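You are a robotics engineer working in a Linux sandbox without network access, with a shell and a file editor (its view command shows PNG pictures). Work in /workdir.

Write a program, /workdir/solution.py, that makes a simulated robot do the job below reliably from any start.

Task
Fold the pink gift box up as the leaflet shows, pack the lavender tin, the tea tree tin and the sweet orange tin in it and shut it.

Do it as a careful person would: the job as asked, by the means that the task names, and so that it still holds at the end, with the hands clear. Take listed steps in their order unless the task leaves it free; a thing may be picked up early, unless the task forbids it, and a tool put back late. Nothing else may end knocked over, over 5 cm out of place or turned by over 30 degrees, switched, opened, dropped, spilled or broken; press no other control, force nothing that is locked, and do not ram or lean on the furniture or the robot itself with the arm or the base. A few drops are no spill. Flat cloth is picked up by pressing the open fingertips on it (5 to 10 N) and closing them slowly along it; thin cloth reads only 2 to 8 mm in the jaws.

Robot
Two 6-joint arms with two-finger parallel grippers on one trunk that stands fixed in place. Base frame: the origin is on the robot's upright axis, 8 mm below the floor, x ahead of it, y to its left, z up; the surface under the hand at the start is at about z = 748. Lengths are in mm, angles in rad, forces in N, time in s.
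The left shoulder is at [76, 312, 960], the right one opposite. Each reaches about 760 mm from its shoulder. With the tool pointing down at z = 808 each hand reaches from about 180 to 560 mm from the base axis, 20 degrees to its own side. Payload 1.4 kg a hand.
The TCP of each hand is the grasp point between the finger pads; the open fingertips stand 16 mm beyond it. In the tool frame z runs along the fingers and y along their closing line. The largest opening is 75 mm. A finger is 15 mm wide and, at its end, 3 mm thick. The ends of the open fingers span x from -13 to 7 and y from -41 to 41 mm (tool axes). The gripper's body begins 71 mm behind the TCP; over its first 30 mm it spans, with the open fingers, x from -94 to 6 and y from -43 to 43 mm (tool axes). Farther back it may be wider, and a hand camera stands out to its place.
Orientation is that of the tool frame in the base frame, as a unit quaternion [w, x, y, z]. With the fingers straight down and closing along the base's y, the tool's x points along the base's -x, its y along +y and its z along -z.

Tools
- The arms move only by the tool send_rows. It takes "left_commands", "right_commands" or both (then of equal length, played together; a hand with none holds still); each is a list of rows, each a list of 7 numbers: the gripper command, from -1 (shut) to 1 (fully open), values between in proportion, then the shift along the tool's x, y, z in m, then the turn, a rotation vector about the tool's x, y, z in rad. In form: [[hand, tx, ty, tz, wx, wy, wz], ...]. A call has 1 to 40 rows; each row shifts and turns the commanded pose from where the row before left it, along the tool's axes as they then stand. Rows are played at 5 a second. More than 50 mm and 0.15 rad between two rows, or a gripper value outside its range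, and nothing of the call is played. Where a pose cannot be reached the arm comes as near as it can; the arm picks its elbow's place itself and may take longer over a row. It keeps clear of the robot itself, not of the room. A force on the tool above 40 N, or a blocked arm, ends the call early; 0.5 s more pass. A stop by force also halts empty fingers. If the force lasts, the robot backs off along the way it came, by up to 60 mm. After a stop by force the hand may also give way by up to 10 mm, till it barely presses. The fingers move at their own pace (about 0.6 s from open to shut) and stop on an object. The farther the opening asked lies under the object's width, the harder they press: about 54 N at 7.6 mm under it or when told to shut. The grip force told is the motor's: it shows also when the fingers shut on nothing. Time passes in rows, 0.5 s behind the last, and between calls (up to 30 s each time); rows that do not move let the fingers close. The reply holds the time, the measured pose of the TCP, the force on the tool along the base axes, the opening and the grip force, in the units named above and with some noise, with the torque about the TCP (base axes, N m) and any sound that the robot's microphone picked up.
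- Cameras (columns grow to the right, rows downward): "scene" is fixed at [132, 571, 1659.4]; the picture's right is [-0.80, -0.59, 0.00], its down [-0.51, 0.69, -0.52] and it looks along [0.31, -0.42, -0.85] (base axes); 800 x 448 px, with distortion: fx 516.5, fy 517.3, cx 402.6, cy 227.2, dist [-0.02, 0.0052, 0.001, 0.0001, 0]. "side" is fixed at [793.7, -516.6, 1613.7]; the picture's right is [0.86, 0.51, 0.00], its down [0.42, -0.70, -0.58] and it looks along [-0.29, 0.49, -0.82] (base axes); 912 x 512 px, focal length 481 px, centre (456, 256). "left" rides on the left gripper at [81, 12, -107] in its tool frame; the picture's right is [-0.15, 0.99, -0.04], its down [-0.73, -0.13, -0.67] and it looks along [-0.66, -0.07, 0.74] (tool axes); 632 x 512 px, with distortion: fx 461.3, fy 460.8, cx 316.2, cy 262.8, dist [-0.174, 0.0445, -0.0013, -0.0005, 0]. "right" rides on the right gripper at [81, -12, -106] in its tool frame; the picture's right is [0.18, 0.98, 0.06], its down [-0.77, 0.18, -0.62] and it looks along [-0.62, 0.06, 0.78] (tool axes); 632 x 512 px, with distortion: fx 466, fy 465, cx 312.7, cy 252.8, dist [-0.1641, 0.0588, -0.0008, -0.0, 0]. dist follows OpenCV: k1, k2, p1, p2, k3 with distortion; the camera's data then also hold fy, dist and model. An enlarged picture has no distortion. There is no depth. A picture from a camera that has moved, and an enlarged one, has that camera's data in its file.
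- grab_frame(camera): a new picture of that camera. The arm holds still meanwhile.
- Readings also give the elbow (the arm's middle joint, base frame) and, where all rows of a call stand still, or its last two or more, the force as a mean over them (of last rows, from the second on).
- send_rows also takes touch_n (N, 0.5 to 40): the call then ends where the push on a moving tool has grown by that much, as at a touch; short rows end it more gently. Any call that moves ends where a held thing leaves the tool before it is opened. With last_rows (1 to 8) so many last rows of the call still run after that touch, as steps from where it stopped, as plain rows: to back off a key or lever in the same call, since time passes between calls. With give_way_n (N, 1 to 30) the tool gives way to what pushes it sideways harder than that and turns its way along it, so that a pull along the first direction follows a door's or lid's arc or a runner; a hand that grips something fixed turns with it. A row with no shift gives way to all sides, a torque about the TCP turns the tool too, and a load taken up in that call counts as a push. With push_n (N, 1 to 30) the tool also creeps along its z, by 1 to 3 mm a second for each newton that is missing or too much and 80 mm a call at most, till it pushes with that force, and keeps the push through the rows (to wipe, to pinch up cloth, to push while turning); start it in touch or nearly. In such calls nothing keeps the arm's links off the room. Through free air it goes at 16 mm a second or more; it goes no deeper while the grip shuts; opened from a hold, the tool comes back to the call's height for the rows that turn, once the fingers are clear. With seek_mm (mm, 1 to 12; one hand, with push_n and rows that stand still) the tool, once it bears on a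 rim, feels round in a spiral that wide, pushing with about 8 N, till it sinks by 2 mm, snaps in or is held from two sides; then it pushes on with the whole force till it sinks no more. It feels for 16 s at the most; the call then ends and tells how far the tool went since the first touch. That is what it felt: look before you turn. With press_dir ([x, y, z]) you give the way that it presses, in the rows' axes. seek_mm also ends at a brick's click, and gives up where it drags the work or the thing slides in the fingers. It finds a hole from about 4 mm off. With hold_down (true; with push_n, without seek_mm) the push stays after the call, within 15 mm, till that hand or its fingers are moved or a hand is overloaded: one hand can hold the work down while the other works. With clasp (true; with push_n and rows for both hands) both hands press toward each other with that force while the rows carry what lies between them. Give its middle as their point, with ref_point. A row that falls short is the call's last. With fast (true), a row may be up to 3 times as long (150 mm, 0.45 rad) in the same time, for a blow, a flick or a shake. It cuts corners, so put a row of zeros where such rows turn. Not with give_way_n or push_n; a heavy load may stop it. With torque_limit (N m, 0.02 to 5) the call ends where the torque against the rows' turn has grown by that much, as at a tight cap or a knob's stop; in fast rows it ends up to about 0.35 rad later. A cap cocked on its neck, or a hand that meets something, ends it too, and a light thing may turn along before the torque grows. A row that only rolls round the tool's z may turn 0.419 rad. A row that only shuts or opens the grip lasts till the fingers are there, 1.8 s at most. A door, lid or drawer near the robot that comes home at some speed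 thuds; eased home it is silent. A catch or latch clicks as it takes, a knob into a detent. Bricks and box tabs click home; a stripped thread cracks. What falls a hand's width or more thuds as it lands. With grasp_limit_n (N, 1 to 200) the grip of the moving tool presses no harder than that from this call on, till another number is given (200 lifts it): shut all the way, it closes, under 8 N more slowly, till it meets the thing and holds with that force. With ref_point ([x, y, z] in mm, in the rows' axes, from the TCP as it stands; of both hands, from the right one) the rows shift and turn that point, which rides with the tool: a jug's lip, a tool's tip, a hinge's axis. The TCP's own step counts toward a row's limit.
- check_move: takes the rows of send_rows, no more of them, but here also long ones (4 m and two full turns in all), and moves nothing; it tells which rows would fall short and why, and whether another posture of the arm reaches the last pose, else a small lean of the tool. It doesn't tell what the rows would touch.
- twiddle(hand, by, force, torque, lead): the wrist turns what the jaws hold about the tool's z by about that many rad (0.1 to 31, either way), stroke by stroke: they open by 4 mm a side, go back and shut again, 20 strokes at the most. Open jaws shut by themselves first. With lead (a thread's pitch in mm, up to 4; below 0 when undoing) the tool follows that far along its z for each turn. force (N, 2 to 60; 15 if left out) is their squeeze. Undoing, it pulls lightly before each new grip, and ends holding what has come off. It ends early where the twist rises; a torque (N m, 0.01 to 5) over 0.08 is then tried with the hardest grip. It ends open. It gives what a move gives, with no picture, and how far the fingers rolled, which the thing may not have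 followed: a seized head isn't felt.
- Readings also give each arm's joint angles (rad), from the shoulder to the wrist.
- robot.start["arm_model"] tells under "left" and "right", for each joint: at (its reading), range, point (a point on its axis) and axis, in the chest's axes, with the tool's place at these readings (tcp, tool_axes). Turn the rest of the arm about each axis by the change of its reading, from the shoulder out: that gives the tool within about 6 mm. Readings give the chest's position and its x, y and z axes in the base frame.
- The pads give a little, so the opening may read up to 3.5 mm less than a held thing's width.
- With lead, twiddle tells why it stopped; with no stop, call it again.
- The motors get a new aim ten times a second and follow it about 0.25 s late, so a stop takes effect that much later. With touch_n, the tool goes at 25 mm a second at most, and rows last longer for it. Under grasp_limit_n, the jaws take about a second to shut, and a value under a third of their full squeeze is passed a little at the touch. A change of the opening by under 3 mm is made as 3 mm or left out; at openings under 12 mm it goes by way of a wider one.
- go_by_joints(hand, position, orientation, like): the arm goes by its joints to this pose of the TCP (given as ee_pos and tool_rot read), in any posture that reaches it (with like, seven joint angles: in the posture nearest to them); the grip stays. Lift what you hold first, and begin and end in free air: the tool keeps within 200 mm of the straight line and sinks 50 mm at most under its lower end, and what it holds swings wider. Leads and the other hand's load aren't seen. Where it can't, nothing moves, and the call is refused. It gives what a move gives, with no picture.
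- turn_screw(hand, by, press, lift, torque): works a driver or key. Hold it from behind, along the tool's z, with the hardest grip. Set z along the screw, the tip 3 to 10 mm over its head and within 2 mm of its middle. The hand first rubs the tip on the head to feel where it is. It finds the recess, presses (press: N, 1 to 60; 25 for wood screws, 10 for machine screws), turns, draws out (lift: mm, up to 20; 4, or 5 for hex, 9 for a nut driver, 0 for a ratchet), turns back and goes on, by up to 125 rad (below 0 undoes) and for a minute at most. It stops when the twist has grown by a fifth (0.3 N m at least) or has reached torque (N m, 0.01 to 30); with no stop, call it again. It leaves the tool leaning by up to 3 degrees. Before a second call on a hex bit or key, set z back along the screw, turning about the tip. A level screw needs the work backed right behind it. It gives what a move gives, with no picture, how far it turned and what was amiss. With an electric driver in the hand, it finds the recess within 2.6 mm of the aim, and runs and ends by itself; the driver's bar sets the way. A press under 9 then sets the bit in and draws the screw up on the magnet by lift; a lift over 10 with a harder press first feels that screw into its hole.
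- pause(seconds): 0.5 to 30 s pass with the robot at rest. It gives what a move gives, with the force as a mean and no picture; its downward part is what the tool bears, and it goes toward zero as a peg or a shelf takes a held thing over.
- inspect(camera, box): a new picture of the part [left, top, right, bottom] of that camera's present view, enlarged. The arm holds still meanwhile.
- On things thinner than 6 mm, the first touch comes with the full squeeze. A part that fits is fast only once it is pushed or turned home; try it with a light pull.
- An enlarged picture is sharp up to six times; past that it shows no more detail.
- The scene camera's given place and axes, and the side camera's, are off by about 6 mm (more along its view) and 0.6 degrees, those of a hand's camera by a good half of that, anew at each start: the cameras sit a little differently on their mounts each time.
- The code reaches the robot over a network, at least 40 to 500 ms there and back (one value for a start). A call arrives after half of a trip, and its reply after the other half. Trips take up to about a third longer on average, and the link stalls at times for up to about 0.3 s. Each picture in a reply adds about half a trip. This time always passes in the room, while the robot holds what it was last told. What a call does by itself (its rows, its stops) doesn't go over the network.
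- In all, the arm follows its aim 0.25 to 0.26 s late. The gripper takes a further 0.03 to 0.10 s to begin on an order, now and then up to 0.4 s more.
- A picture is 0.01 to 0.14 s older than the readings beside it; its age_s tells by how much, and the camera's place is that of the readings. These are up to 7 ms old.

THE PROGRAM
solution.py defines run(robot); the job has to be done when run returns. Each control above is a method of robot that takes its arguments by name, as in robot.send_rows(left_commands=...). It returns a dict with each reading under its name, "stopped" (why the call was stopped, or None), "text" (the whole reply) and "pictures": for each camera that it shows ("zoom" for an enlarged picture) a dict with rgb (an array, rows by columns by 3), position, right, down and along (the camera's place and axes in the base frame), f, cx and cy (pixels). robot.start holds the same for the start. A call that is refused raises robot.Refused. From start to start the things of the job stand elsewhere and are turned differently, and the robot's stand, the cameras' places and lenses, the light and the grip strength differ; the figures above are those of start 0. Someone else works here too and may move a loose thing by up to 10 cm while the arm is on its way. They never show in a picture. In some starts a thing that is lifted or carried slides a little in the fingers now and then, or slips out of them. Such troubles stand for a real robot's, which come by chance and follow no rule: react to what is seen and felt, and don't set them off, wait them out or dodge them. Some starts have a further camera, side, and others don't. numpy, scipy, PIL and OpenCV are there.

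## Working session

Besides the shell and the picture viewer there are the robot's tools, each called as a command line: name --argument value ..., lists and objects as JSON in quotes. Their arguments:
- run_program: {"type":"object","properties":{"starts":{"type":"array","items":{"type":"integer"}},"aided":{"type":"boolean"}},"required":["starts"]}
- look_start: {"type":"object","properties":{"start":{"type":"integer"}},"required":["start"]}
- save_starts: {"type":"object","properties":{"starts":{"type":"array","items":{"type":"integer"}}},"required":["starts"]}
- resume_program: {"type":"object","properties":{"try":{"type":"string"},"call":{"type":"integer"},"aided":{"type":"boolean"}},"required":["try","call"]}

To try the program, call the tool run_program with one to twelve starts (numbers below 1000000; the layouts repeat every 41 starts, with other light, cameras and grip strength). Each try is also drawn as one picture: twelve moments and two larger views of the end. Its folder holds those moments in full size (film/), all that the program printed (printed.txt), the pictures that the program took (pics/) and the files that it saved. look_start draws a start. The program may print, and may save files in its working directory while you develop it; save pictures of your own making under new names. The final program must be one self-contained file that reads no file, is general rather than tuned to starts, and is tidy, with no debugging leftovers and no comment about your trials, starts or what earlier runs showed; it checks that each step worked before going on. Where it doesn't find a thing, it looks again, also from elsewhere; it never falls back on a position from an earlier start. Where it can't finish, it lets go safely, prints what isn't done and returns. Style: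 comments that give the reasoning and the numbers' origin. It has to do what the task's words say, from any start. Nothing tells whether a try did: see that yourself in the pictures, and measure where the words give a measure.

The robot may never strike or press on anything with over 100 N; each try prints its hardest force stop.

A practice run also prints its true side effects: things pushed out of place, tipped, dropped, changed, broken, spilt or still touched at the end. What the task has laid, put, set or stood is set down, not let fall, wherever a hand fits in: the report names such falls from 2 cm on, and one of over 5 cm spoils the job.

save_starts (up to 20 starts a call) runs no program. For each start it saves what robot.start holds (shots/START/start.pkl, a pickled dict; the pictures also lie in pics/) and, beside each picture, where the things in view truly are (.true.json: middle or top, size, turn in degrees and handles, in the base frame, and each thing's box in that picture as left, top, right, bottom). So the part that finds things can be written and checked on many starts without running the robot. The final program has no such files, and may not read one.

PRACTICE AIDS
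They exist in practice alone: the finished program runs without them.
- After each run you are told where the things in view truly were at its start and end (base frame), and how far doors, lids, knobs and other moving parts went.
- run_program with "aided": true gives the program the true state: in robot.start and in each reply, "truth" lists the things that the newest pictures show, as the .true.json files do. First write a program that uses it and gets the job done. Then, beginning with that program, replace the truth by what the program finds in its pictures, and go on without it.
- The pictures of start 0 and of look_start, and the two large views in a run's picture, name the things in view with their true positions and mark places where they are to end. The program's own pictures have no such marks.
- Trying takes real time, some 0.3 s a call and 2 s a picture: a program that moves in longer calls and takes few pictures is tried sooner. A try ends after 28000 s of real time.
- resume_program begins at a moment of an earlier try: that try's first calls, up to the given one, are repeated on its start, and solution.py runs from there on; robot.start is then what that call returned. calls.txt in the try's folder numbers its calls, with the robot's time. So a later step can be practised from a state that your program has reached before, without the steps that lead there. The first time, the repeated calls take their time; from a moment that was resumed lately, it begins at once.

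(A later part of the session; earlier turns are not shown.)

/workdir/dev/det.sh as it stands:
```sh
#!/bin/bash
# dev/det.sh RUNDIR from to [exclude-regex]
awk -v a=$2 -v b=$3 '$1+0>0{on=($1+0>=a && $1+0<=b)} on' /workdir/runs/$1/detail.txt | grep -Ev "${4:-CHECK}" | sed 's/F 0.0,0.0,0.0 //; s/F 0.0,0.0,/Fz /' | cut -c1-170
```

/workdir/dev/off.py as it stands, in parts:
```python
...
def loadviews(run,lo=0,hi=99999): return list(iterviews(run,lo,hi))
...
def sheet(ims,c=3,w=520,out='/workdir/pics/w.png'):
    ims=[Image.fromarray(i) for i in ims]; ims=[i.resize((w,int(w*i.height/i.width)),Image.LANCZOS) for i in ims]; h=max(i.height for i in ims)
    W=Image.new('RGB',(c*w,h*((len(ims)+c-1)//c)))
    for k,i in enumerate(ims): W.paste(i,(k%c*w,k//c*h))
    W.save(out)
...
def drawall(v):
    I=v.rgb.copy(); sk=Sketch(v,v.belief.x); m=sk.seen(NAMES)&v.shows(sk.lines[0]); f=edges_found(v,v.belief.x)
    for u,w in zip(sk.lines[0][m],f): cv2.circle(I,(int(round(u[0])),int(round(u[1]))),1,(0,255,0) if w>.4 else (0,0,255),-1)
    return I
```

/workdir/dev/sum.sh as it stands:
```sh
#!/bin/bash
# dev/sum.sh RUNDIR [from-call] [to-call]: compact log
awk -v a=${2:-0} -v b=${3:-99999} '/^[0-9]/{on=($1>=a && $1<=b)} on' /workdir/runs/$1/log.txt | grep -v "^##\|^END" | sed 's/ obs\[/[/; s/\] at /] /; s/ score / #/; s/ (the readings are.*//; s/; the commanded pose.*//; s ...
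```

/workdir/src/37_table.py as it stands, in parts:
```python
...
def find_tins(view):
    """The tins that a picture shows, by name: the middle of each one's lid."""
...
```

```bash
cd /workdir && cat src/70_front.py; sed -n '/^def fit_folds/,$p' src/35_edges.py
```

```text
def roll_ways(arm, along, roll, pitch):
    """The ways, by phase, of a hand that pushes the front up, over the ears and down inside."""
    hand, angles = Straddle(arm, "front", along, roll, pitch), arm.belief.angles()
    wall, top, inner = TOP_Y - WALL_Y, INNER_Y - TOP_Y, Straddle(arm, "inner", along, roll).depth
    front, strip, bend = (angles[name] for name in carried("front"))
    lean, upright, jaws, phases = rad(-27), rad(89), 26.0, {}

    def add(place, lean, opening, push):
        """The inner finger's tip is at the place."""
        phases.setdefault(phase, []).append(
            (hand.pose(place, lean, opening / 2), hand.force(-push.real, -push.imag), opening))

    def under(edge):
        """Where the fingertip is when the edge lies on the finger's back."""
        reach = min(15, edge.imag - 4)
        return edge + (3.1 + 0.175 * reach - 1j * reach) * np.exp(1j * lean)

    def on_inner(lever, *folds):
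        """A place on the inner wall's outer face, that far from its crease."""
        return np.exp(1j * np.cumsum(folds)) @ [wall, top, lever - 1j * SKIN]

    def comb(heights, force):
        """The jaws go down over the wall; they narrow once the outer finger is safely past its top."""
        for height in heights:
            back, opening = lean * np.interp(height, [24, 44], [0, 1]), np.interp(height, [36, 42], [21, jaws])
            down = force * np.interp(height, [20, 30, 42, 50, 56], [0.3, 0.85, 1, 0.85, 0.23])
            add(SKIN - opening * np.cos(back) + 1j * height, back, opening, 0.25 * down - 3.3 - 1j * down)

    if front < rad(35):
        # The lowest crease has the longest lever, so the whole front rises until it meets the sides.
        phase, edge = "raise", on_inner(inner + 1j * SKIN, front, strip, bend)
        for aside, force in ((10, 0), (3, 0), (0, -3), (0, -6)):
            add(under(edge) + aside, lean, 0, force + 0j)
        for angle in np.r_[np.linspace(np.angle(edge), rad(100), 17)[1:], [rad(100)] * 5]:
            out = np.exp(1j * angle)
            add(under(np.interp(angle, [min(np.angle(edge), 0.9), 1], [abs(edge), min(abs(edge), inner + 49)]) * out),
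                lean, 0, (2.5j - np.clip(3 / np.tan(angle + 0.2), 1, 6)) * out)
        front = sprung(upright)
        for angle in np.linspace(upright - 0.2, front - 0.25, 6):
            add(on_inner(32, angle, strip, bend) + 3, lean, 0, 0j)
    if strip + bend < rad(90):
        # A fresh crease is stiffer than a folded one, so the top strip's gives only to a hard push close by.
        # Friction would keep the fingertip from sliding there: it is set on anew.
        phase = "set on"
        for angle in np.r_[[front - 0.25] * 3, np.linspace(front - 0.15, upright, 11)]:
            load = np.interp(angle, [front, upright], [0, 1])
            folds = angle, strip + rad(3) * load, bend + rad(5) * load
            add(on_inner(14, *folds) + 3 * np.exp(1j * lean), lean, jaws, 4j * load * np.exp(1j * (sum(folds) - 0.1)))
        phase = "break"
        for down in np.r_[3.5:18:1.5, [18] * 5, 14, 9]:
            load = min(down / 14, 1)
            add(on_inner(14, upright, strip + rad(15) * load, bend + rad(23) * load) + 3 * np.exp(1j * lean),
                lean, jaws, -3 - 0.3 * down - 1j * down)
        phase = "comb"
        comb(np.r_[[56] * 5, 54:20:-2.5], 13)       # eased at first, the wall lets the ears swing back
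    elif not front_stands(arm.belief):
        # It has been rolled over before and sprung back: the outer finger brings the wall upright.
        phase = "comb"
        for aside, angle in [(10 + 6j, front)] + [(0, a) for a in np.linspace(front, upright, 10)]:
            add((wall - 7 - 1j * SKIN) * np.exp(1j * angle) - 40 * np.exp(1j * lean) + aside, lean, 40,
                0j if aside else -4 + 0j)
        comb(np.r_[50:20:-2.5], np.interp(strip + bend, rad([60, 110]), [13, 5]))
    # The tabs now stand on the floor, and only a pinch close to them can slide them over it.
    for height, opening in zip([20, 16, 12] + [9] * 10, [26] + [29] * 5 + [24, 19, 14] + [0] * 4):
        phase = "straddle" if opening > 24 else "pinch"
        add(SKIN - (opening + max(opening, 9)) / 2 + 1j * height + 8 * (not phases), 0, opening,
            -2 - 2j * (opening > 24))
    return {phase: Way(arm, poses, forces, 15 * abs(pitch) + 0.03 * abs(along), np.array(openings))
            for phase, steps in phases.items() for poses, forces, openings in [zip(*steps)]}


def roll(rig, ways):
    """Go through the phases, with a check on the fingertip after each one that matters."""
    higher = 0.0
    for phase, way in ways.items():
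        arm = way.arm

        def go(way):
            """Short calls give the ears time to slide aside. Returns by how much the hand ends too high."""
            for first in range(0, len(way.tips), 4):
                follow(rig, way[first:first + 4].shifted(higher * Z), grasp_limit_n=200)
            return arm.pose()[0][2] - way.tips[-1, 2]

        high = go(way)
        for _ in range(2):
            if phase == "set on" and abs(high - 1) > 3.5:       # the lever has to be right to a quarter
                go(way[::-2])
                higher += 1 - high
                high = go(way)
        if phase == "break" and rig.belief.in_box(arm.pose()[0])[1] < -WALL_Y - 1:
            raise Failed("the top of the front wall does not give")     # to go on would fold the wrong crease
        for _ in range(5):
            if phase == "straddle" and high > 4:                # friction on the wall holds the soft arm up
                shove(rig, arm, [arm.goal] * 2, arm.force - min(0.15 * high, 2.5) * Z)
                high = arm.pose()[0][2] - way.tips[-1, 2]
        if phase == "straddle" and high > 15:
            raise Failed("the fingers do not get down over the front wall")


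def caught(top):
    """With the tabs in their slots, the front and all that it holds can stand in one way only."""
    return {name: ({"top": top, "inner": 180 - top}.get(name, 90), int(name == "front"))
            for name in carried("front") + ["front ear+", "front ear-", "side+", "side-"]}


SPRUNG = {"front": (52, 6), "top": (50, 0), "inner": (52, 18)}
RAISED = {"front": (40, 15), "inner": (28, 10)}


def roll_front(rig):
    belief = rig.belief
    choices = list(itertools.product(rig.arms.values(), (-55, -20, 20, 55), (1, -1), rad([-30, -15, 0, 15, 30])))
    ways = [functools.reduce(Way.__add__, roll_ways(*choice).values()) for choice in choices]
    card = np.r_[belief.card(), belief.card(["inner"], dict(front=np.pi / 2, top=np.pi / 2, inner=0))]
    spots = grid((-55, -28, 0, 28, 55), (8, 22))
    score, number, spot, axes = plan_pair(rig, ways, spots, 0.02 * np.abs(spots[:, 0]), card)
    yield score
    arm = ways[number].arm
    park(rig, arm)
    hold(rig, rig.other(arm), spot, axes, HOLD)
    come_over(rig, arm, ways[number].tips[0], ways[number].axes[0], ways[number].opening[0])
    glance(rig, arm)
    ways = roll_ways(*choices[number])
    first = next(iter(ways.values()))
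    sink(rig, arm, first.tips[0], first.axes[0])
    belief.doubt(["front ear+", "front ear-", "side+", "side-"], 3)
    belief.outcomes = [caught(77), SPRUNG, RAISED, {"inner": (30, 15)}]
    rig.clicked &= front_stands(belief)
    roll(rig, ways)
    # Pinched flat, the wall has its tabs over their slots, and the inner pad's friction drags them in.
    # A pull outward gives that pad the greater share.
    if arm.opening < 7:
        raise Failed("the fingers have not got both layers of the front wall")
    for _ in range(2):
        if arm.squeeze > 28:                        # eased to about 19 N, the pads can slide
            rig.move(arm, [arm.goal] * 2, None, arm.opening - 2.3)
    (tip, axes), outward = arm.pose(), -belief.box_pose()[1] @ Y
    for force, depth in ((12, 0), (18, 0), (22, 1), (25, 2), (27, 3), (29, 4)):
        if not rig.clicked:
            shove(rig, arm, arm.line([(tip - depth * Z, axes)] * 2), force * (0.2 * outward - Z))
    arm.goal = arm.q + arm.slack()
    shove(rig, arm, [arm.goal] * 3, np.outer([0.6, 0.25, 0], arm.force))
    # Should the tabs not have caught, the front needs the whole opening to spring out in.
    (tip, axes), openings = arm.pose(arm.goal), np.linspace(15, FULL_OPENING, 6)
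    rig.move(arm, arm.joints(tip + np.outer(openings / 5, outward), axes)[0], None, openings)
    park(rig, arm)
    let_go(rig, rig.other(arm))


def press_front(rig):
    """Push the tabs deeper with the shut fingers, set across the wall's top so that they cannot slip off."""
    belief = rig.belief
    spots = grid((-50, -25, 0, 25, 50), [5.5 - WALL_Y]) + (TOP_Y - WALL_Y + 1.5) * Z
    turns = [belief.box_pose()[1] @ about(1, lean) @ frame(-Z, about(2, twist) @ Y)
             for lean in rad([-15, 0, 15]) for twist in rad([-25, 0, 25, 155, 180, 205])]
    choices = list(itertools.product(rig.arms.values(), spots, turns))
    scores = [worth(leeway(arm, belief.on_panel("floor", spot), axes, -PRESS * Z)[0]) - 60 * (1 + axes[2, 2])
              for arm, spot, axes in choices]
    yield max(scores)
    arm, spot, axes = choices[np.argmax(scores)]
    park(rig, rig.other(arm))
    hold(rig, arm, spot, axes, 14)
    rig.move(arm, [arm.goal] * 12, np.outer(np.r_[17:PRESS:3, [PRESS] * 9], -Z))
    belief.outcomes = [caught(90), SPRUNG]
    let_go(rig, arm)


def front_stands(belief):
    """Unless the tabs hold it, the front wall springs back to about 50 degrees."""
    return belief.angles()["front"] > rad(80)


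def inner_height(belief):
    return belief.on_panel("inner", -163 * Y)[2] - belief.table()
def fit_folds(views):
    """Correct the belief where some creases are too uncertain for their edges to be simply matched.

    Those are searched one by one, from the floor outward. Returns the share of edges found.
    """
    belief = views[0].belief
    expected, spread = belief.angles(), belief.spreads()
    loose = [name for name in CREASES if spread[name] > LOOSE]

    def firm(skipped):
        return [name for name in NAMES if not any(name in carried(other) for other in skipped)]

    for view in views:
        fit_box(view, firm(loose))
    x, sure = belief.x.copy(), {}
    for turn, name in enumerate(loose * 2):
        angles = expected[name] + np.arange(-3 * spread[name], 3 * spread[name], rad(2))
        angles = angles[(angles < rad(172)) & (angles > rad(-80 if "ear" in name else -4))]
        scores = -((angles - expected[name]) / spread[name]) ** 2 / 2
        for number, x[belief.crease(name)] in enumerate(angles):
            scores[number] += evidence(views, x, firm(loose[turn + 1:]))
        best = x[belief.crease(name)] = angles[scores.argmax()]
        sure[name] = np.abs(angles[scores > scores.max() - 4] - best).max() < rad(12)
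    for name in loose:
        belief.reset(belief.crease(name), x[belief.crease(name)], rad(4) if sure[name] else spread[name])
    names = firm([name for name in loose if not sure[name]])
    for view in views if loose else ():
        fit_box(view, names)
    found = np.concatenate([edges_found(view, belief.x, names) for view in views])
    return found.sum() / (len(found) + 10)


def likeness(view):
    """How well the belief explains a view: nearly all its edges should show, and all its card be pink."""
    pixels = view.pixels(view.belief.card())
    pink = sample(cv2.dilate(view.pink, np.ones((5, 5))), pixels[None])[0, view.shows(pixels)]
    stray = np.sum(pink < np.median(pink) - 0.15) if len(pink) else 0
    return np.sum(edges_found(view, view.belief.x) - 0.75) - stray


def misplaced(views):
    """The panels that are well in view but do not show where they are believed to be."""
    found = {name: np.concatenate([edges_found(view, view.belief.x, [name]) for view in views]) for name in CREASES}
    return [name for name in CREASES if len(found[name]) > 40 and found[name].mean() < 0.4]


def recognise(views):
    """Fit each outcome that the last step may have had and keep the best, if that shows well enough."""
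    belief, fits = views[0].belief, []
    before = belief.snapshot()
    for number, outcome in enumerate(belief.outcomes or [{}]):
        for name, (angle, spread) in outcome.items():
            belief.expect(name, rad(angle), spread)
        if fit_folds(views) > FOUND:
            fits.append((sum(map(likeness, views)) + 10 * (number == 0), belief.snapshot()))
        belief.restore(before)
    if fits:
        D("evidence", [round(fit[0]) for fit in fits])  # DEV
        belief.restore(max(fits, key=lambda fit: fit[0])[1])
        belief.outcomes = []
    return bool(fits)
```

```bash
cd /workdir && cat src/55_look.py
```

```text
# ---------------------------------------------------------------------------
# Looking
# ---------------------------------------------------------------------------

def find_box(view):
    """Search a whole picture for the box, folded as it is believed to be, and note its place."""
    belief, cell, half = view.belief, 7, 46
    pink, valid = view.from_above(view.pink, cell)
    if valid.sum() < 500:
        return False
    valid = valid.astype(np.float32)
    pink = np.clip(pink, *np.percentile(pink[valid > 0], [20, 97])).astype(np.float32) * valid
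    ray, poses, best = belief.box_pose()[0] - view.pose()[0], panel_poses(belief.angles()), (0, None)
    for yaw in rad(np.arange(0, 360, 4)):
        shape = np.zeros((2 * half + 1,) * 2, np.float32)
        for name, (R, t) in poses.items():
            corners = (PANELS[name].outline @ R[:, :2].T + t) @ about(2, yaw).T
            corners = (corners - np.outer(corners[:, 2], ray / ray[2]))[:, 1::-1] / cell + half
            cv2.fillPoly(shape, [np.round(corners).astype(np.int32)], 1)
        # The correlation of the box's outline with pinkness, over the cells in view around it.
        around = cv2.dilate(shape, np.ones((9, 9)))
        inner, whole, inner_sum, whole_sum, squares = (
            cv2.filter2D(image, -1, kernel, borderType=cv2.BORDER_CONSTANT) for image, kernel in
            ((valid, shape), (valid + 1e-4, around), (pink, shape), (pink, around), (pink ** 2, around)))
        spread = (inner - inner ** 2 / whole + 30) * (squares - whole_sum ** 2 / whole + 3)
        score = (inner_sum - inner * whole_sum / whole) / np.sqrt(np.maximum(spread, 1))
        if score.max() > best[0]:
            best = score.max(), np.r_[CORNER + cell * np.array(np.unravel_index(score.argmax(), score.shape)), yaw]
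    if best[0] < 0.6:
        return False
    before, index = belief.snapshot(), np.r_[view.index, belief.at["box"]]
    belief.reset(belief.at["box"][[0, 1, 3]], best[1], [200, 200, 1])

    def in_camera(x):
        """The search gives the place only relative to this camera, whose own is uncertain."""
        (position, axes), (origin, turn) = view.pose(x), belief.box_pose(x)
        ray = axes @ aim
        miss = origin - position - ray * (origin - position)[2] / ray[2]
        return np.r_[miss[:2], axes @ heading @ turn[:, 1]]

    position, axes = view.pose()
    aim, heading = (belief.box_pose()[0] - position) @ axes, belief.box_pose()[1][:, 0] @ axes
    belief.update(index, belief.jacobian(in_camera, belief.x, index), np.zeros(3), [5, 5, 0.04])
    if not recognise([view]):
        belief.restore(before)
        return False
    return True


def glance(rig, arm):
    """Look at the box from where the hand is, just before that goes down to it."""
    belief, view = rig.belief, rig.view(arm.hand)
    before = belief.snapshot()
    agreed = fit_box(view)
    found = edges_found(view, belief.x)
    if len(found) > 40 and max(agreed, found.sum()) < 0.45 * len(found):
        belief.restore(before)
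        raise Failed("the box is not as it was")


def close_up(rig, target):
    """The fixed camera's enlarged picture of 200 mm around the target."""
    view = View(rig.belief, "scene", rig.robot.start["pictures"]["scene"])
    size = np.array(view.rgb.shape[1::-1])
    half = size * min(0.5, 200 * view.focal[1] / np.linalg.norm(target - view.position) / size[1])
    middle = np.clip(view.pixels(target), half, size - half)
    return rig.view("scene", [int(v) for v in np.r_[middle - half, middle + half]])


def look_at(rig, arm, target, distance, shun=()):
    """Take a picture of the target from above, or aslant in a posture unlike the shunned ones."""
    position, lens = arm.mount
    turns = orientations(110, 16, 0.75)
    axes, farther = np.tile(turns, (3, 1, 1)), np.repeat([0, 0.15, 0.35], len(turns))
    rays = axes @ lens @ unit([0, -0.18, 1])        # the fingers hide the picture's lower half
    tips = target - distance * (1 + farther[:, None]) * rays + axes @ (TIP - position)
    (q, _), (room, centres), other = arm.joints(tips, axes), leeway(arm, tips, axes), rig.other(arm)
    room = np.min([room, arm_gap(centres[:, 0], balls(other.chain, other.goal, other.grip)) - 20,
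                   tips[:, 2] - free_height(rig.belief)], axis=0)
    price = np.arccos(np.clip(-rays[:, 2], -1, 1)) + 0.1 * np.linalg.norm(q - arm.goal, axis=1)
    if len(shun):
        price = 5 * np.maximum(price, 0.9) - np.linalg.norm((q[:, None] - shun) * [1, 1, 1, 1, 1, 0.5], axis=2).min(1)
    rise(rig, arm)
    arm.grip = 0.0
    swing_to(rig, arm, q[np.argmax(worth(room) - 25 * price - 90 * farther)])
    return rig.view(arm.hand)


def sweep(rig):
    """Pictures of the table within reach, one after the other; the first four cover most of it."""
    for x, y in ((400, 80), (420, 320), (420, -200), (420, -420), (560, 160), (540, 400), (300, 200),
                 (560, -80), (300, -20), (340, 480), (540, -380), (320, -560)):
        arm = rig.left if y > -50 else rig.right
        park(rig, rig.other(arm))
        yield look_at(rig, arm, np.array([x, y, rig.belief.table()]), 400)


def search_box(rig):
    """Find the box with the fixed camera, or else by looking over the table with the hands."""
    for arm in rig.arms.values():
        park(rig, arm)
    if not (find_box(rig.view("scene")) or any(map(find_box, sweep(rig)))):
        raise Failed("the box is nowhere to be seen")


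def observe(rig):
    """Look the box over until its place and all its creases are known."""
    belief, postures = rig.belief, []
    for attempt in range(5):
        unsure = [name for name, spread in belief.spreads().items()
                  if spread > LOOSE or any(name in outcome for outcome in belief.outcomes[1:])]
        target = sum(card.min(0) + card.max(0) for card in (belief.card(), belief.card(unsure or NAMES))) / 4
        arm = min(rig.arms.values(), key=lambda arm: np.linalg.norm(arm.chain.base - target))
        park(rig, rig.other(arm))
        views = []
        for _ in range(2 if unsure else 1):     # a panel that is seen edge-on hardly shows
            views.append(look_at(rig, arm, target, 370, shun=postures))
            postures.append(arm.goal)
        views.append(close_up(rig, target))
        if not recognise(views):
            belief.doubt(belief.folded(), 15)
            if not any(map(find_box, views)):
                search_box(rig)
        elif attempt < 2 and misplaced(views):
            belief.doubt(misplaced(views), 20)
        elif attempt > 0 or max(belief.spreads().values()) < LOOSE:
            for name, spread in belief.spreads().items():
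                if spread > LOOSE:          # hidden from all sides
                    belief.expect(name, belief.angles()[name], 3)
            if rig.set_down:
                belief.tins.update(find_tins(views[0]))
            return
    raise Failed("the box does not look as it should")


def survey(rig):
    """Learn both arms' errors from pictures of the flat blank, whose shape is known, and map the table."""
    belief, views = rig.belief, []
    for arm in rig.arms.values():
        rig.anchor(arm)
        arm.grip = 0.0
    search_box(rig)
    views.append(rig.view("scene"))
    for arm in (rig.right, rig.left):
        park(rig, rig.other(arm))
        postures = []
        for distance in (400, 330, 300, 280, 280):
            views.append(look_at(rig, arm, belief.on_panel("floor", 30 * Y), distance, shun=postures))
            postures.append(arm.goal)
            if not recognise(views[-1:]):
                find_box(views[-1])
    for number, view in enumerate(sweep(rig)):
        views.append(view)
        belief.tins.update(find_tins(view))
        if number >= 3 and len(belief.tins) == len(TIN_RINGS):
            break
    if not belief.tins:
        raise Failed("the tins are nowhere to be seen")
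    belief.clutter = Clutter(views, belief.tins.values())
```

```bash
cd /workdir && dev/det.sh 100_start18 755 790 'CHECK|F |Fz' | head -40; grep -n "PRESS_FRONT" -A6 runs/100_start18/log.txt | cut -c1-400 | head -12
```

```text
evidence [131, 142]
evidence [175]
  785 1272s obs[20] at 390,-151,180 e(-7,1,-3,0) top=50/89 inner=56/90
## 785 1272s fold_front done (309s real)
786 RAISE_PANEL w+ 156 0 score 12
789 glance r -0.1,0.2,0.1
41:744 PRESS_FRONT score 22
42-  785 1272s obs[20] at 390,-151,180 e(-7,1,-3,0) top=50/89 inner=56/90
43-## 785 1272s fold_front done (309s real)
44-786 RAISE_PANEL w+ 156 0 score 12
45-  817 1322s obs[11] at 395,-150,181 e(-7,1,-3,0) w+=30
46-818 RAISE_PANEL w+ 156 0 score 18
47-  851 1382s obs[11] at 396,-150,181 e(-7,1,-3,0) w+=90^154
```

```bash
cd /workdir/dev && cat > t1.py <<'E'
from off import *
vs=loadviews('100_start18',760,786)
print([(v.d['n'],v.camera) for v in vs])
sheet([drawall(v) for v in vs][:9],3,480)
E
python3 t1.py
```

```text
[(770, 'right'), (775, 'right'), (776, 'scene'), (779, 'right'), (784, 'right'), (785, 'scene')]
```

View /workdir/pics/w.png

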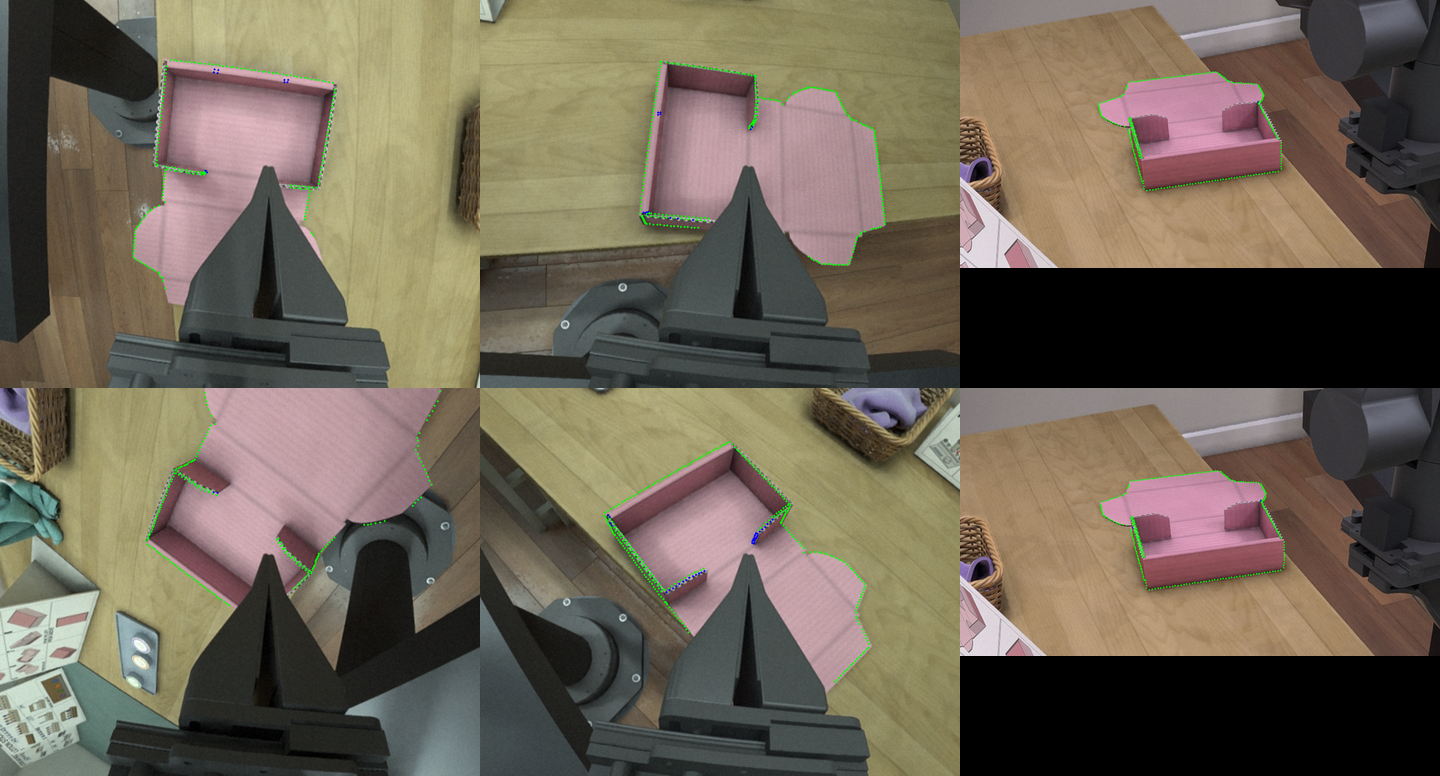

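```bash
cd /workdir && grep -n "def expect" -B1 -A22 src/30_world.py; dev/sum.sh 100_start53 | cut -c1-260
```

```text
62-
63:    def expect(self, name, angle, degrees):
64-        """A crease should now stand at this angle, give or take so many degrees."""
65-        self.reset(self.crease(name), angle, rad(degrees))
66-
67-    def doubt(self, names, degrees):
68-        self.loosen([self.crease(name) for name in names], rad(degrees))
69-
70-    def folded(self):
71-        """The creases that are no longer flat."""
72-        return [name for name, angle in self.angles().items() if abs(angle) > rad(6)]
73-
74-    def place(self):
75-        """The box's x, y and yaw."""
76-        return self.x[self.at["box"][[0, 1, 3]]]
77-
78-    def put(self, place):
79-        """Take the box, with the tins that are in it, to be at this x, y and yaw."""
80-        spots = {name: self.in_box(top) for name, top in self.tins.items()}
81-        self.x[self.at["box"][[0, 1, 3]]] = place
82-        self.tins.update({name: self.on_panel("floor", spot) for name, spot in spots.items()
83-                          if abs(spot[0]) < SIDE_X and abs(spot[1]) < WALL_Y})
84-
85-    def box_pose(self, x=None):

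115 RAISE_PANEL s+ 163 0 #17 [9] 476,-240,139 s+=25^51
145 RAISE_PANEL s+ 163 0 #15 [9] 476,-239,139 s+=80^128
177 CARRY 375,-150,166 () #24 [4] 379,-152,166
198 RAISE_PANEL s+ 173 0 #14 [11] 379,-152,166 s+=88^144 fe+=7/-14 be+=-14
230 RAISE_PANEL s- 163 0 #21 [9] 371,-150,166 s-=22
262 RAISE_PANEL s- 163 0 #20 [9] 362,-146,165 s-=72^113 fe+=12/-14
294 RAISE_PANEL s- 173 0 #18 [9] 362,-146,165 s-=89^144 fe-=-16 be-=-16 [4] 362,-146,165
330 FOLD_EAR fe+ #24 TROUBLE the left fingers have closed on nothing [ 'fold_ear', 'shut'] [13] 361,-145,165 s+=72 fe+=-12
370 FOLD_EAR fe+ #12 [11] 360,-143,166 s+=88 fe+=33
418 CARRY 385,-135,178 () #24 [4] 382,-135,178
437 FOLD_EAR fe+ #30 [11] 382,-133,178 fe+=87
485 CARRY 385,-105,186 () #24 [8] 383,-109,185
510 FOLD_EAR fe- #13 [9] 383,-107,185 fe-=60
556 FOLD_EAR fe- #26 [13] 384,-109,185 fe-=87
608 FOLD_EAR be+ #27 [13] 383,-110,185 be+=88
658 FOLD_EAR be- #31 [13] 383,-110,185 be-=88 [4] 383,-110,185
710 RAISE_PANEL inner 50 0 #16 [16] 384,-119,186 top=0/6^18 inner=22/13^35 fe-=82
747 ROLL_FRONT #21  !! 807 row 4 (left hand): the held thing left the tool  !! 835 heard: click, click [9] 384,-121,186 front=89 top=77/80^98 inner=103/99^110 fe+=90 fe-=90
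859 PRESS_FRONT #22 [11] 384,-120,186 top=90 inner=90 [4] 384,-121,185
896 RAISE_PANEL w+ 156 0 #10 [11] 394,-114,189 w+=29^66
930 CARRY 385,-150,182 () #25 [8] 386,-150,182
957 RAISE_PANEL w+ 156 0 #10 [11] 385,-149,182 w+=92^156
991 RAISE_PANEL w- 156 0 #21 [9] 372,-143,178 w-=26^58
1021 RAISE_PANEL w- 156 0 #17 [9] 374,-141,179 w-=91^156
1051 RAISE_PANEL flap 121 0 #20 [18] 375,-118,178 flap=29^64
1090 RAISE_PANEL flap 121 0 #19 [11] 375,-118,178 flap=72^126 [4] 375,-119,178
1126 LIFT_BACK #23 [15] 376,-119,178 back=15^25
1180 RAISE_BACK #10 [13] 376,-119,178 back=43 [4] 376,-119,178
1237 CARRY 385,-150,182 () #25 [6] 388,-148,182 back=42/41
1258 PACK_TIN lavender tin True #8  !! 1271 row 13 (left hand): the held thing left the tool TROUBLE row 13 (left hand): the held thing left the tool [6] 388,-148,182
1291 PACK_TIN lavender tin True #7 TROUBLE the lavender tin is not where it was [ 'pack_tin'] [6] 388,-147,182
1316 PACK_TIN lavender tin True #7 TROUBLE the lavender tin is not where it was [ 'pack_tin'] [6] 388,-147,182
1341 PACK_TIN lavender tin False #7 [8] 387,-147,182
1378 PACK_TIN lavender tin False #13 [4] 388,-147,182
1414 CARRY 385,-120,174 () #25 [8] 383,-122,173 top=90/86 inner=90/93
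1437 PACK_TIN tea tree tin True #10 [6] 383,-121,173 back=40
1474 PACK_TIN tea tree tin True #15 [4] 383,-121,173
1510 PACK_TIN sweet orange tin True #9 [8] 383,-122,174 [4] 383,-122,174
1556 CLOSE_LID #20 [11] 383,-119,173 back=86 lid=96/91 flap=88^117 be-=90 UNDONE []
```

```bash
cd /workdir && cat src/78_tins.py; sed -n 1,46p src/37_table.py
```

```text
# ---------------------------------------------------------------------------
# Packing the tins
# ---------------------------------------------------------------------------

# Ways to hold a tin level: the hand tilted forward by so much, and turned from its arm's direction.
TILTS, TURNS = rad([0, -12, 12, 22, 30, 37]), rad(np.arange(-105, 106, 15))
TIN_OPENING = 64.0


def tin_grasps(arm, top, depth=13.0):
    """Fingertips and axes, by tilt and turn, with the fingers reaching that far down the tin."""
    x, y, _ = top - arm.chain.base
    axes = about(2, np.arctan2(y, x) + TURNS) @ about(1, np.pi - TILTS[:, None])
    return top + 5 * axes[..., 2] * [1, 1, 0] + (standing(axes)[..., 2:] - depth) * Z, axes


def grasp_scores(arm, name, top):
    """How much room each way of holding the tin has, with its lid's middle there."""
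    belief = arm.belief
    rim = TIN_RADIUS * about(2, np.arange(24) * np.pi / 12) @ X
    things = np.concatenate([belief.card()] + [other + rim for key, other in belief.tins.items() if key != name])
    things = things[things[:, 2] > belief.table() + 8]
    tips, axes = tin_grasps(arm, top)
    gaps = [hand_gap(things, tips + up * Z, axes, TIN_OPENING) for up in (0, 50)]
    room = np.minimum(leeway(arm, tips, axes, opening=TIN_OPENING, tray=False)[0], 1.5 * np.minimum(*gaps))
    room = np.minimum(room, leeway(arm, tips + 72 * Z, axes, opening=TIN_OPENING)[0])
    camera = belief.clutter.gap(tips + axes @ (arm.mount[0] - TIP)) - 25
    return worth(np.minimum(room, camera)) - 12 * np.abs(TILTS)[:, None] - 5 * over_rim(belief, tips, axes)


def over_rim(belief, tips, axes):
    """Whether a fingertip would be near the tray's rim, or beyond it."""
    gaps = [belief.clutter.gap(tips + side * axes[..., 1] - 30 * Z) for side in (-34, 0, 34)]
    return (gaps[1] < 0) & (np.max(gaps, axis=0) > -18)


def packed(belief, name):
    """In the box, and out of the way of the lid's wings and flap."""
    x, y, _ = belief.in_box(belief.tins[name])
    return abs(x) < 64 and -18 < y < 28


def plan_transfer(rig, name):
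    """Score, arm, goal, and the grasps at both ends; where no one grasp does it, by way of the table."""
    belief, arms = rig.belief, list(rig.arms.values())
    others = [top for key, top in belief.tins.items() if key != name]

    def space(top):
        return min([np.linalg.norm((top - other)[:2]) for other in others], default=np.inf)

    def scores(top):
        return np.array([grasp_scores(arm, name, top) for arm in arms])

    def link(first, second, source, goal):
        """The best pair of grasps with the same tilt, where the arm also reaches half way between them."""
        halfway = np.array([arm.joints(*tin_grasps(arm, (source + goal) / 2 + 60 * Z))[1] for arm in arms])
        first, second, turns = first[..., None], second[..., None, :], np.arange(len(TURNS))
        least = np.minimum(np.minimum(first, second), worth(200 * halfway - 8)[..., (turns + turns[:, None]) // 2])
        arm, tilt, pick, put = best = np.unravel_index(np.argmax(10 * least + first + second), least.shape)
        return least[best], arms[arm], goal, (tilt, pick), (tilt, put)

    # In a row along the middle, both ends first; off it only where another tin is in the way.
    spots = np.array([[x, y, SKIN + TIN_HEIGHT] for y in (3, 18, -12) for x in (-57, 57, *range(-20, 21))])
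    seats = belief.on_panel("floor", spots)
    seat = seats[np.argmax(np.minimum([space(top) for top in seats], 57) - 0.25 * np.abs(spots[:, 1] - 3))]
    source = belief.tins[name]
    start, end = scores(source), scores(seat)
    plans = [link(start, end, source, seat)]
    if plans[0][0] < 0:
        card = belief.card()[:, :2]
        for top in grid(range(280, 480, 35), range(-150, 330, 40)) + (belief.table() + TIN_HEIGHT - SKIN) * Z:
            if (space(top) > 75 and belief.clutter.gap(top) > 45 and np.linalg.norm(card - top[:2], axis=1).min() > 65
                    and top @ belief.clutter.inward > belief.clutter.edge + 55):
                halt = scores(top)
                score, *plan = link(start, halt, source, top)
                plans.append((min(score, link(halt, end, top, seat)[0]) - 5, *plan))
    return max(plans, key=lambda plan: plan[0])


def tin_way(arm, first, last):
    """A low way from one pose to the other, so that a tin that slips out does not fall far."""
    (start, axes), (end, last_axes), belief = first, last, arm.belief
    azimuth, *_, roll = np.diff(arm.joints([start, end], [axes, last_axes])[0], axis=0)[0]
    turn = azimuth - roll + wrap(rotvec(last_axes @ axes.T)[2] - azimuth + roll)
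    shares = np.linspace(0, 1, 20)
    tips, turned = start + shares[:, None] * (end - start), about(2, shares * turn) @ axes
    card = belief.card()
    distance = np.linalg.norm(tips[:, None, :2] - card[:, :2], axis=2)
    tips[:, 2] = np.maximum((card[:, 2] + np.interp(distance, [45, 250], [26, -180])).max(1), belief.table() + 48)
    return list(zip(tips, turned))


def pack_tin(rig, name, wary):
    """Take a tin to its seat; when wary, only if the hand's camera shows it from close by."""
    belief = rig.belief
    score, arm, goal, pick, put = plan_transfer(rig, name)
    yield score
    park(rig, rig.other(arm))
    top = belief.tins[name]
    tip, axes = (part[pick] for part in tin_grasps(arm, top))
    depth = 9.5 if over_rim(belief, tip, axes) else 13.0
    come_over(rig, arm, tip, axes, TIN_OPENING)
    sink(rig, arm, tip + 35 * Z, axes)
    seen = find_tins(rig.view(arm.hand))
    belief.tins.update(seen)
    if wary and name not in seen or np.linalg.norm((belief.tins[name] - top)[:2]) > 15:
        raise Failed(f"the {name} is not where it was")
    tip = tin_grasps(arm, belief.tins[name], depth)[0][pick]
    rig.travel(arm, arm.line([(tip + 22 * Z, axes), (tip, axes)], 7))
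    shut(rig, arm, 30)
    if not 44 < arm.opening < 54:
        raise Failed(f"the {name} is not between the fingers")
    rig.set_down.discard(name)
    end, last_axes = (part[put] for part in tin_grasps(arm, goal, depth))
    try:
        rig.move(arm, arm.line([(tip + 6 * Z, axes)] + tin_way(arm, (tip, axes), (end, last_axes)), 20), slips=0)
        rig.move(arm, arm.line([(end + 22 * Z, last_axes)], 12), slips=0)
        lag = 0.7 * (arm.pose(arm.goal)[0] - arm.pose()[0])
        rig.move(arm, arm.line([(end + lag - 2 * Z, last_axes)], 5))
    finally:
        belief.tins[name] = np.r_[arm.pose()[0][:2], goal[2]]
    if arm.opening > 44 and arm.pose()[0][2] < end[2] + 8:
        rig.set_down.add(name)
    rig.move(arm, [arm.goal], None, 59.0)
    rig.travel(arm, arm.line([(end + lag + 25 * Z, last_axes)]))
    rise(rig, arm)


def locate_tin(rig, name):
    """Look for a tin where it was last, then all over the table."""
    belief, postures = rig.belief, []

    def nearby():
        for distance in (280, 380) if name in belief.tins else ():
            arm = min(rig.arms.values(), key=lambda arm: np.linalg.norm(arm.chain.base - belief.tins[name]))
            park(rig, rig.other(arm))
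            yield look_at(rig, arm, belief.tins[name], distance, postures)
            postures.append(arm.goal)

    for view in itertools.chain(nearby(), sweep(rig)):
        seen = find_tins(view)
        belief.tins.update(seen)
        if name in seen:
            return
    raise Failed(f"the {name} is nowhere to be seen")


# ---------------------------------------------------------------------------
# What else is on the table
# ---------------------------------------------------------------------------

TIN_RADIUS, TIN_HEIGHT, TRAY_FLOOR = 25.0, 17.0, 5.0
# The ring on each label, by what it takes from the white's red, green and blue.
TIN_RINGS = {"lavender tin": (0.5, 0.85, 0.2), "tea tree tin": (0.7, 0.35, 0.6),
             "sweet orange tin": (0.1, 0.45, 0.9)}


def find_tins(view):
    """The tins that a picture shows, by name: the middle of each one's lid."""
    cell, height = 2, TRAY_FLOOR + TIN_HEIGHT
    pale = np.log(view.smooth.min(2) + 15) - 0.88 * np.log(view.smooth.max(2) + 15)      # alike in light and shade
    radius = cell * np.hypot(*np.mgrid[-15:16, -15:16])
    kernel = np.interp(radius, [15, 19, 22, 26, 29, 30], [0.6, -2, 2.4, -0.5, -0.5, 0])
    image, valid = view.from_above(pale, cell, height)
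    rough = cv2.filter2D(image, -1, kernel - (radius < 30) * kernel.sum() / (radius < 30).sum()) * valid
    peaks = np.argwhere((rough == cv2.dilate(rough, np.ones((15, 15)))) & (rough > 0))
    # A label is white at 14.3 and at 22.2 mm from its middle, and has its ring between.
    circles = np.multiply.outer([14.3, 17.8, 18.8, 19.8, 22.2], about(2, np.arange(24) * np.pi / 12) @ X)
    level = np.array(list(itertools.product(range(-5, 6), range(-5, 6), [0])))
    found = []
    for peak in peaks[np.argsort(-rough[tuple(peaks.T)])[:12]]:
        middle = np.r_[CORNER + cell * peak, view.belief.table() + height]
        ray = middle - view.pose()[0]
        deeper = np.outer(np.arange(-10, 11), ray / np.sum(ray ** 2) * 170)     # near by, its size tells
        for shifts in (level, deeper, 0.3 * level, 0.4 * deeper, 0.1 * level):
            pixels = view.pixels((middle + shifts)[:, None] + circles.reshape(-1, 3))
            inner, *ring, outer = np.split(sample(pale, pixels) * view.shows(pixels), len(circles), axis=1)
            ring = np.mean(ring, axis=0)
            best = (inner + outer - 2 * ring).sum(1).argmax()
            middle = middle + shifts[best]
        share = np.mean((inner - ring > 0.08)[best] & (outer - ring > 0.03)[best])
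        white, colour, _ = np.median(sample(view.smooth, pixels[best].reshape(len(circles), -1, 2)), axis=1)[::2]
        taken = 1 - colour / np.maximum(white, 1)
        if share > 0.7 and np.ptp(taken) > 0.06:
            name = max(TIN_RINGS, key=lambda name: np.corrcoef(taken, TIN_RINGS[name])[0, 1])
            found.append((share, name, middle))
    return {name: middle for _, name, middle in sorted(found, key=lambda entry: entry[0])}


def surface(rgb):
    """Red and blue against green, which shadows leave as they are, and roughness."""
```

```bash
cd /workdir/dev && cat > t1.py <<'E'
from off import *
vs=loadviews('100_start53',1258,1378)
vs=[v for v in vs if v.camera=='left']
for v in vs: print(v.d['n'],v.camera,{k:np.round(p) for k,p in find_tins(v).items()})
sheet([v.rgb for v in vs][:12],4,380)
E
python3 t1.py; ./det.sh 100_start53 1258 1378 'CHECK|F |Fz' | head -30; grep -n "tin" ../runs/100_start53/log.txt | cut -c1-250 | head -20
```

```text
1265 left {'sweet orange tin': array([638.,  34., 767.]), 'tea tree tin': array([590., 219., 767.]), 'lavender tin': array([631., 137., 769.])}
1290 left {'sweet orange tin': array([638.,  34., 768.]), 'lavender tin': array([582., 116., 769.]), 'tea tree tin': array([589., 216., 769.])}
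1296 left {}
1315 left {'sweet orange tin': array([638.,  34., 768.]), 'lavender tin': array([582., 116., 771.]), 'tea tree tin': array([589., 216., 770.])}
1321 left {}
1340 left {'sweet orange tin': array([638.,  34., 767.]), 'lavender tin': array([582., 116., 770.]), 'tea tree tin': array([589., 216., 769.])}
1346 left {'sweet orange tin': array([636.,  35., 768.]), 'tea tree tin': array([588., 217., 769.])}
1377 left {'lavender tin': array([350.,  11., 762.])}
  1258 1986s obs[6] at 388,-148,182 e(8,2,-4,0) back=42/41
1258 PACK_TIN lavender tin True score 8
   !! 1271 stopped in row 13 (left hand): the held thing left the tool; the commanded pose is now the measured one
TROUBLE stopped in row 13 (left hand): the held thing left the tool; the commanded pose is now the measured one ['attempt', 'perform', 'perform', 'spy', 'pack_tin', 'move
evidence [49]
  1285 2023s obs[6] at 388,-148,182 e(8,2,-4,0)
1291 PACK_TIN lavender tin True score 7
TROUBLE the lavender tin is not where it was ['attempt', 'perform', 'perform', 'spy', 'pack_tin']
evidence [52]
  1310 2070s obs[6] at 388,-147,182 e(8,3,-4,0)
1316 PACK_TIN lavender tin True score 7
TROUBLE the lavender tin is not where it was ['attempt', 'perform', 'perform', 'spy', 'pack_tin']
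evidence [47]
  1335 2118s obs[6] at 388,-147,182 e(8,4,-4,0)
1341 PACK_TIN lavender tin False score 7
evidence [44]
  1372 2186s obs[8] at 387,-147,182 e(8,3,-4,0)
1378 PACK_TIN lavender tin False score 13
75:1258 PACK_TIN lavender tin True score 8
77:TROUBLE stopped in row 13 (left hand): the held thing left the tool; the commanded pose is now the measured one ['attempt', 'perform', 'perform', 'spy', 'pack_tin', 'move', 'play', 'play']
79:1291 PACK_TIN lavender tin True score 7
80:TROUBLE the lavender tin is not where it was ['attempt', 'perform', 'perform', 'spy', 'pack_tin']
82:1316 PACK_TIN lavender tin True score 7
83:TROUBLE the lavender tin is not where it was ['attempt', 'perform', 'perform', 'spy', 'pack_tin']
85:1341 PACK_TIN lavender tin False score 7
87:1378 PACK_TIN lavender tin False score 13
91:1437 PACK_TIN tea tree tin True score 10
93:1474 PACK_TIN tea tree tin True score 15
95:1510 PACK_TIN sweet orange tin True score 9
97:## 1551 2452s pack_tins done (451s real) at 383,-122,174 e(8,1,-4,1) swe 383,-125,764 e(8.7,2.0,3.1) tea 325,-120,764 e(7.6,1.2,2.7) lav 438,-129,765 e(9.0,2.4,4.4)
```

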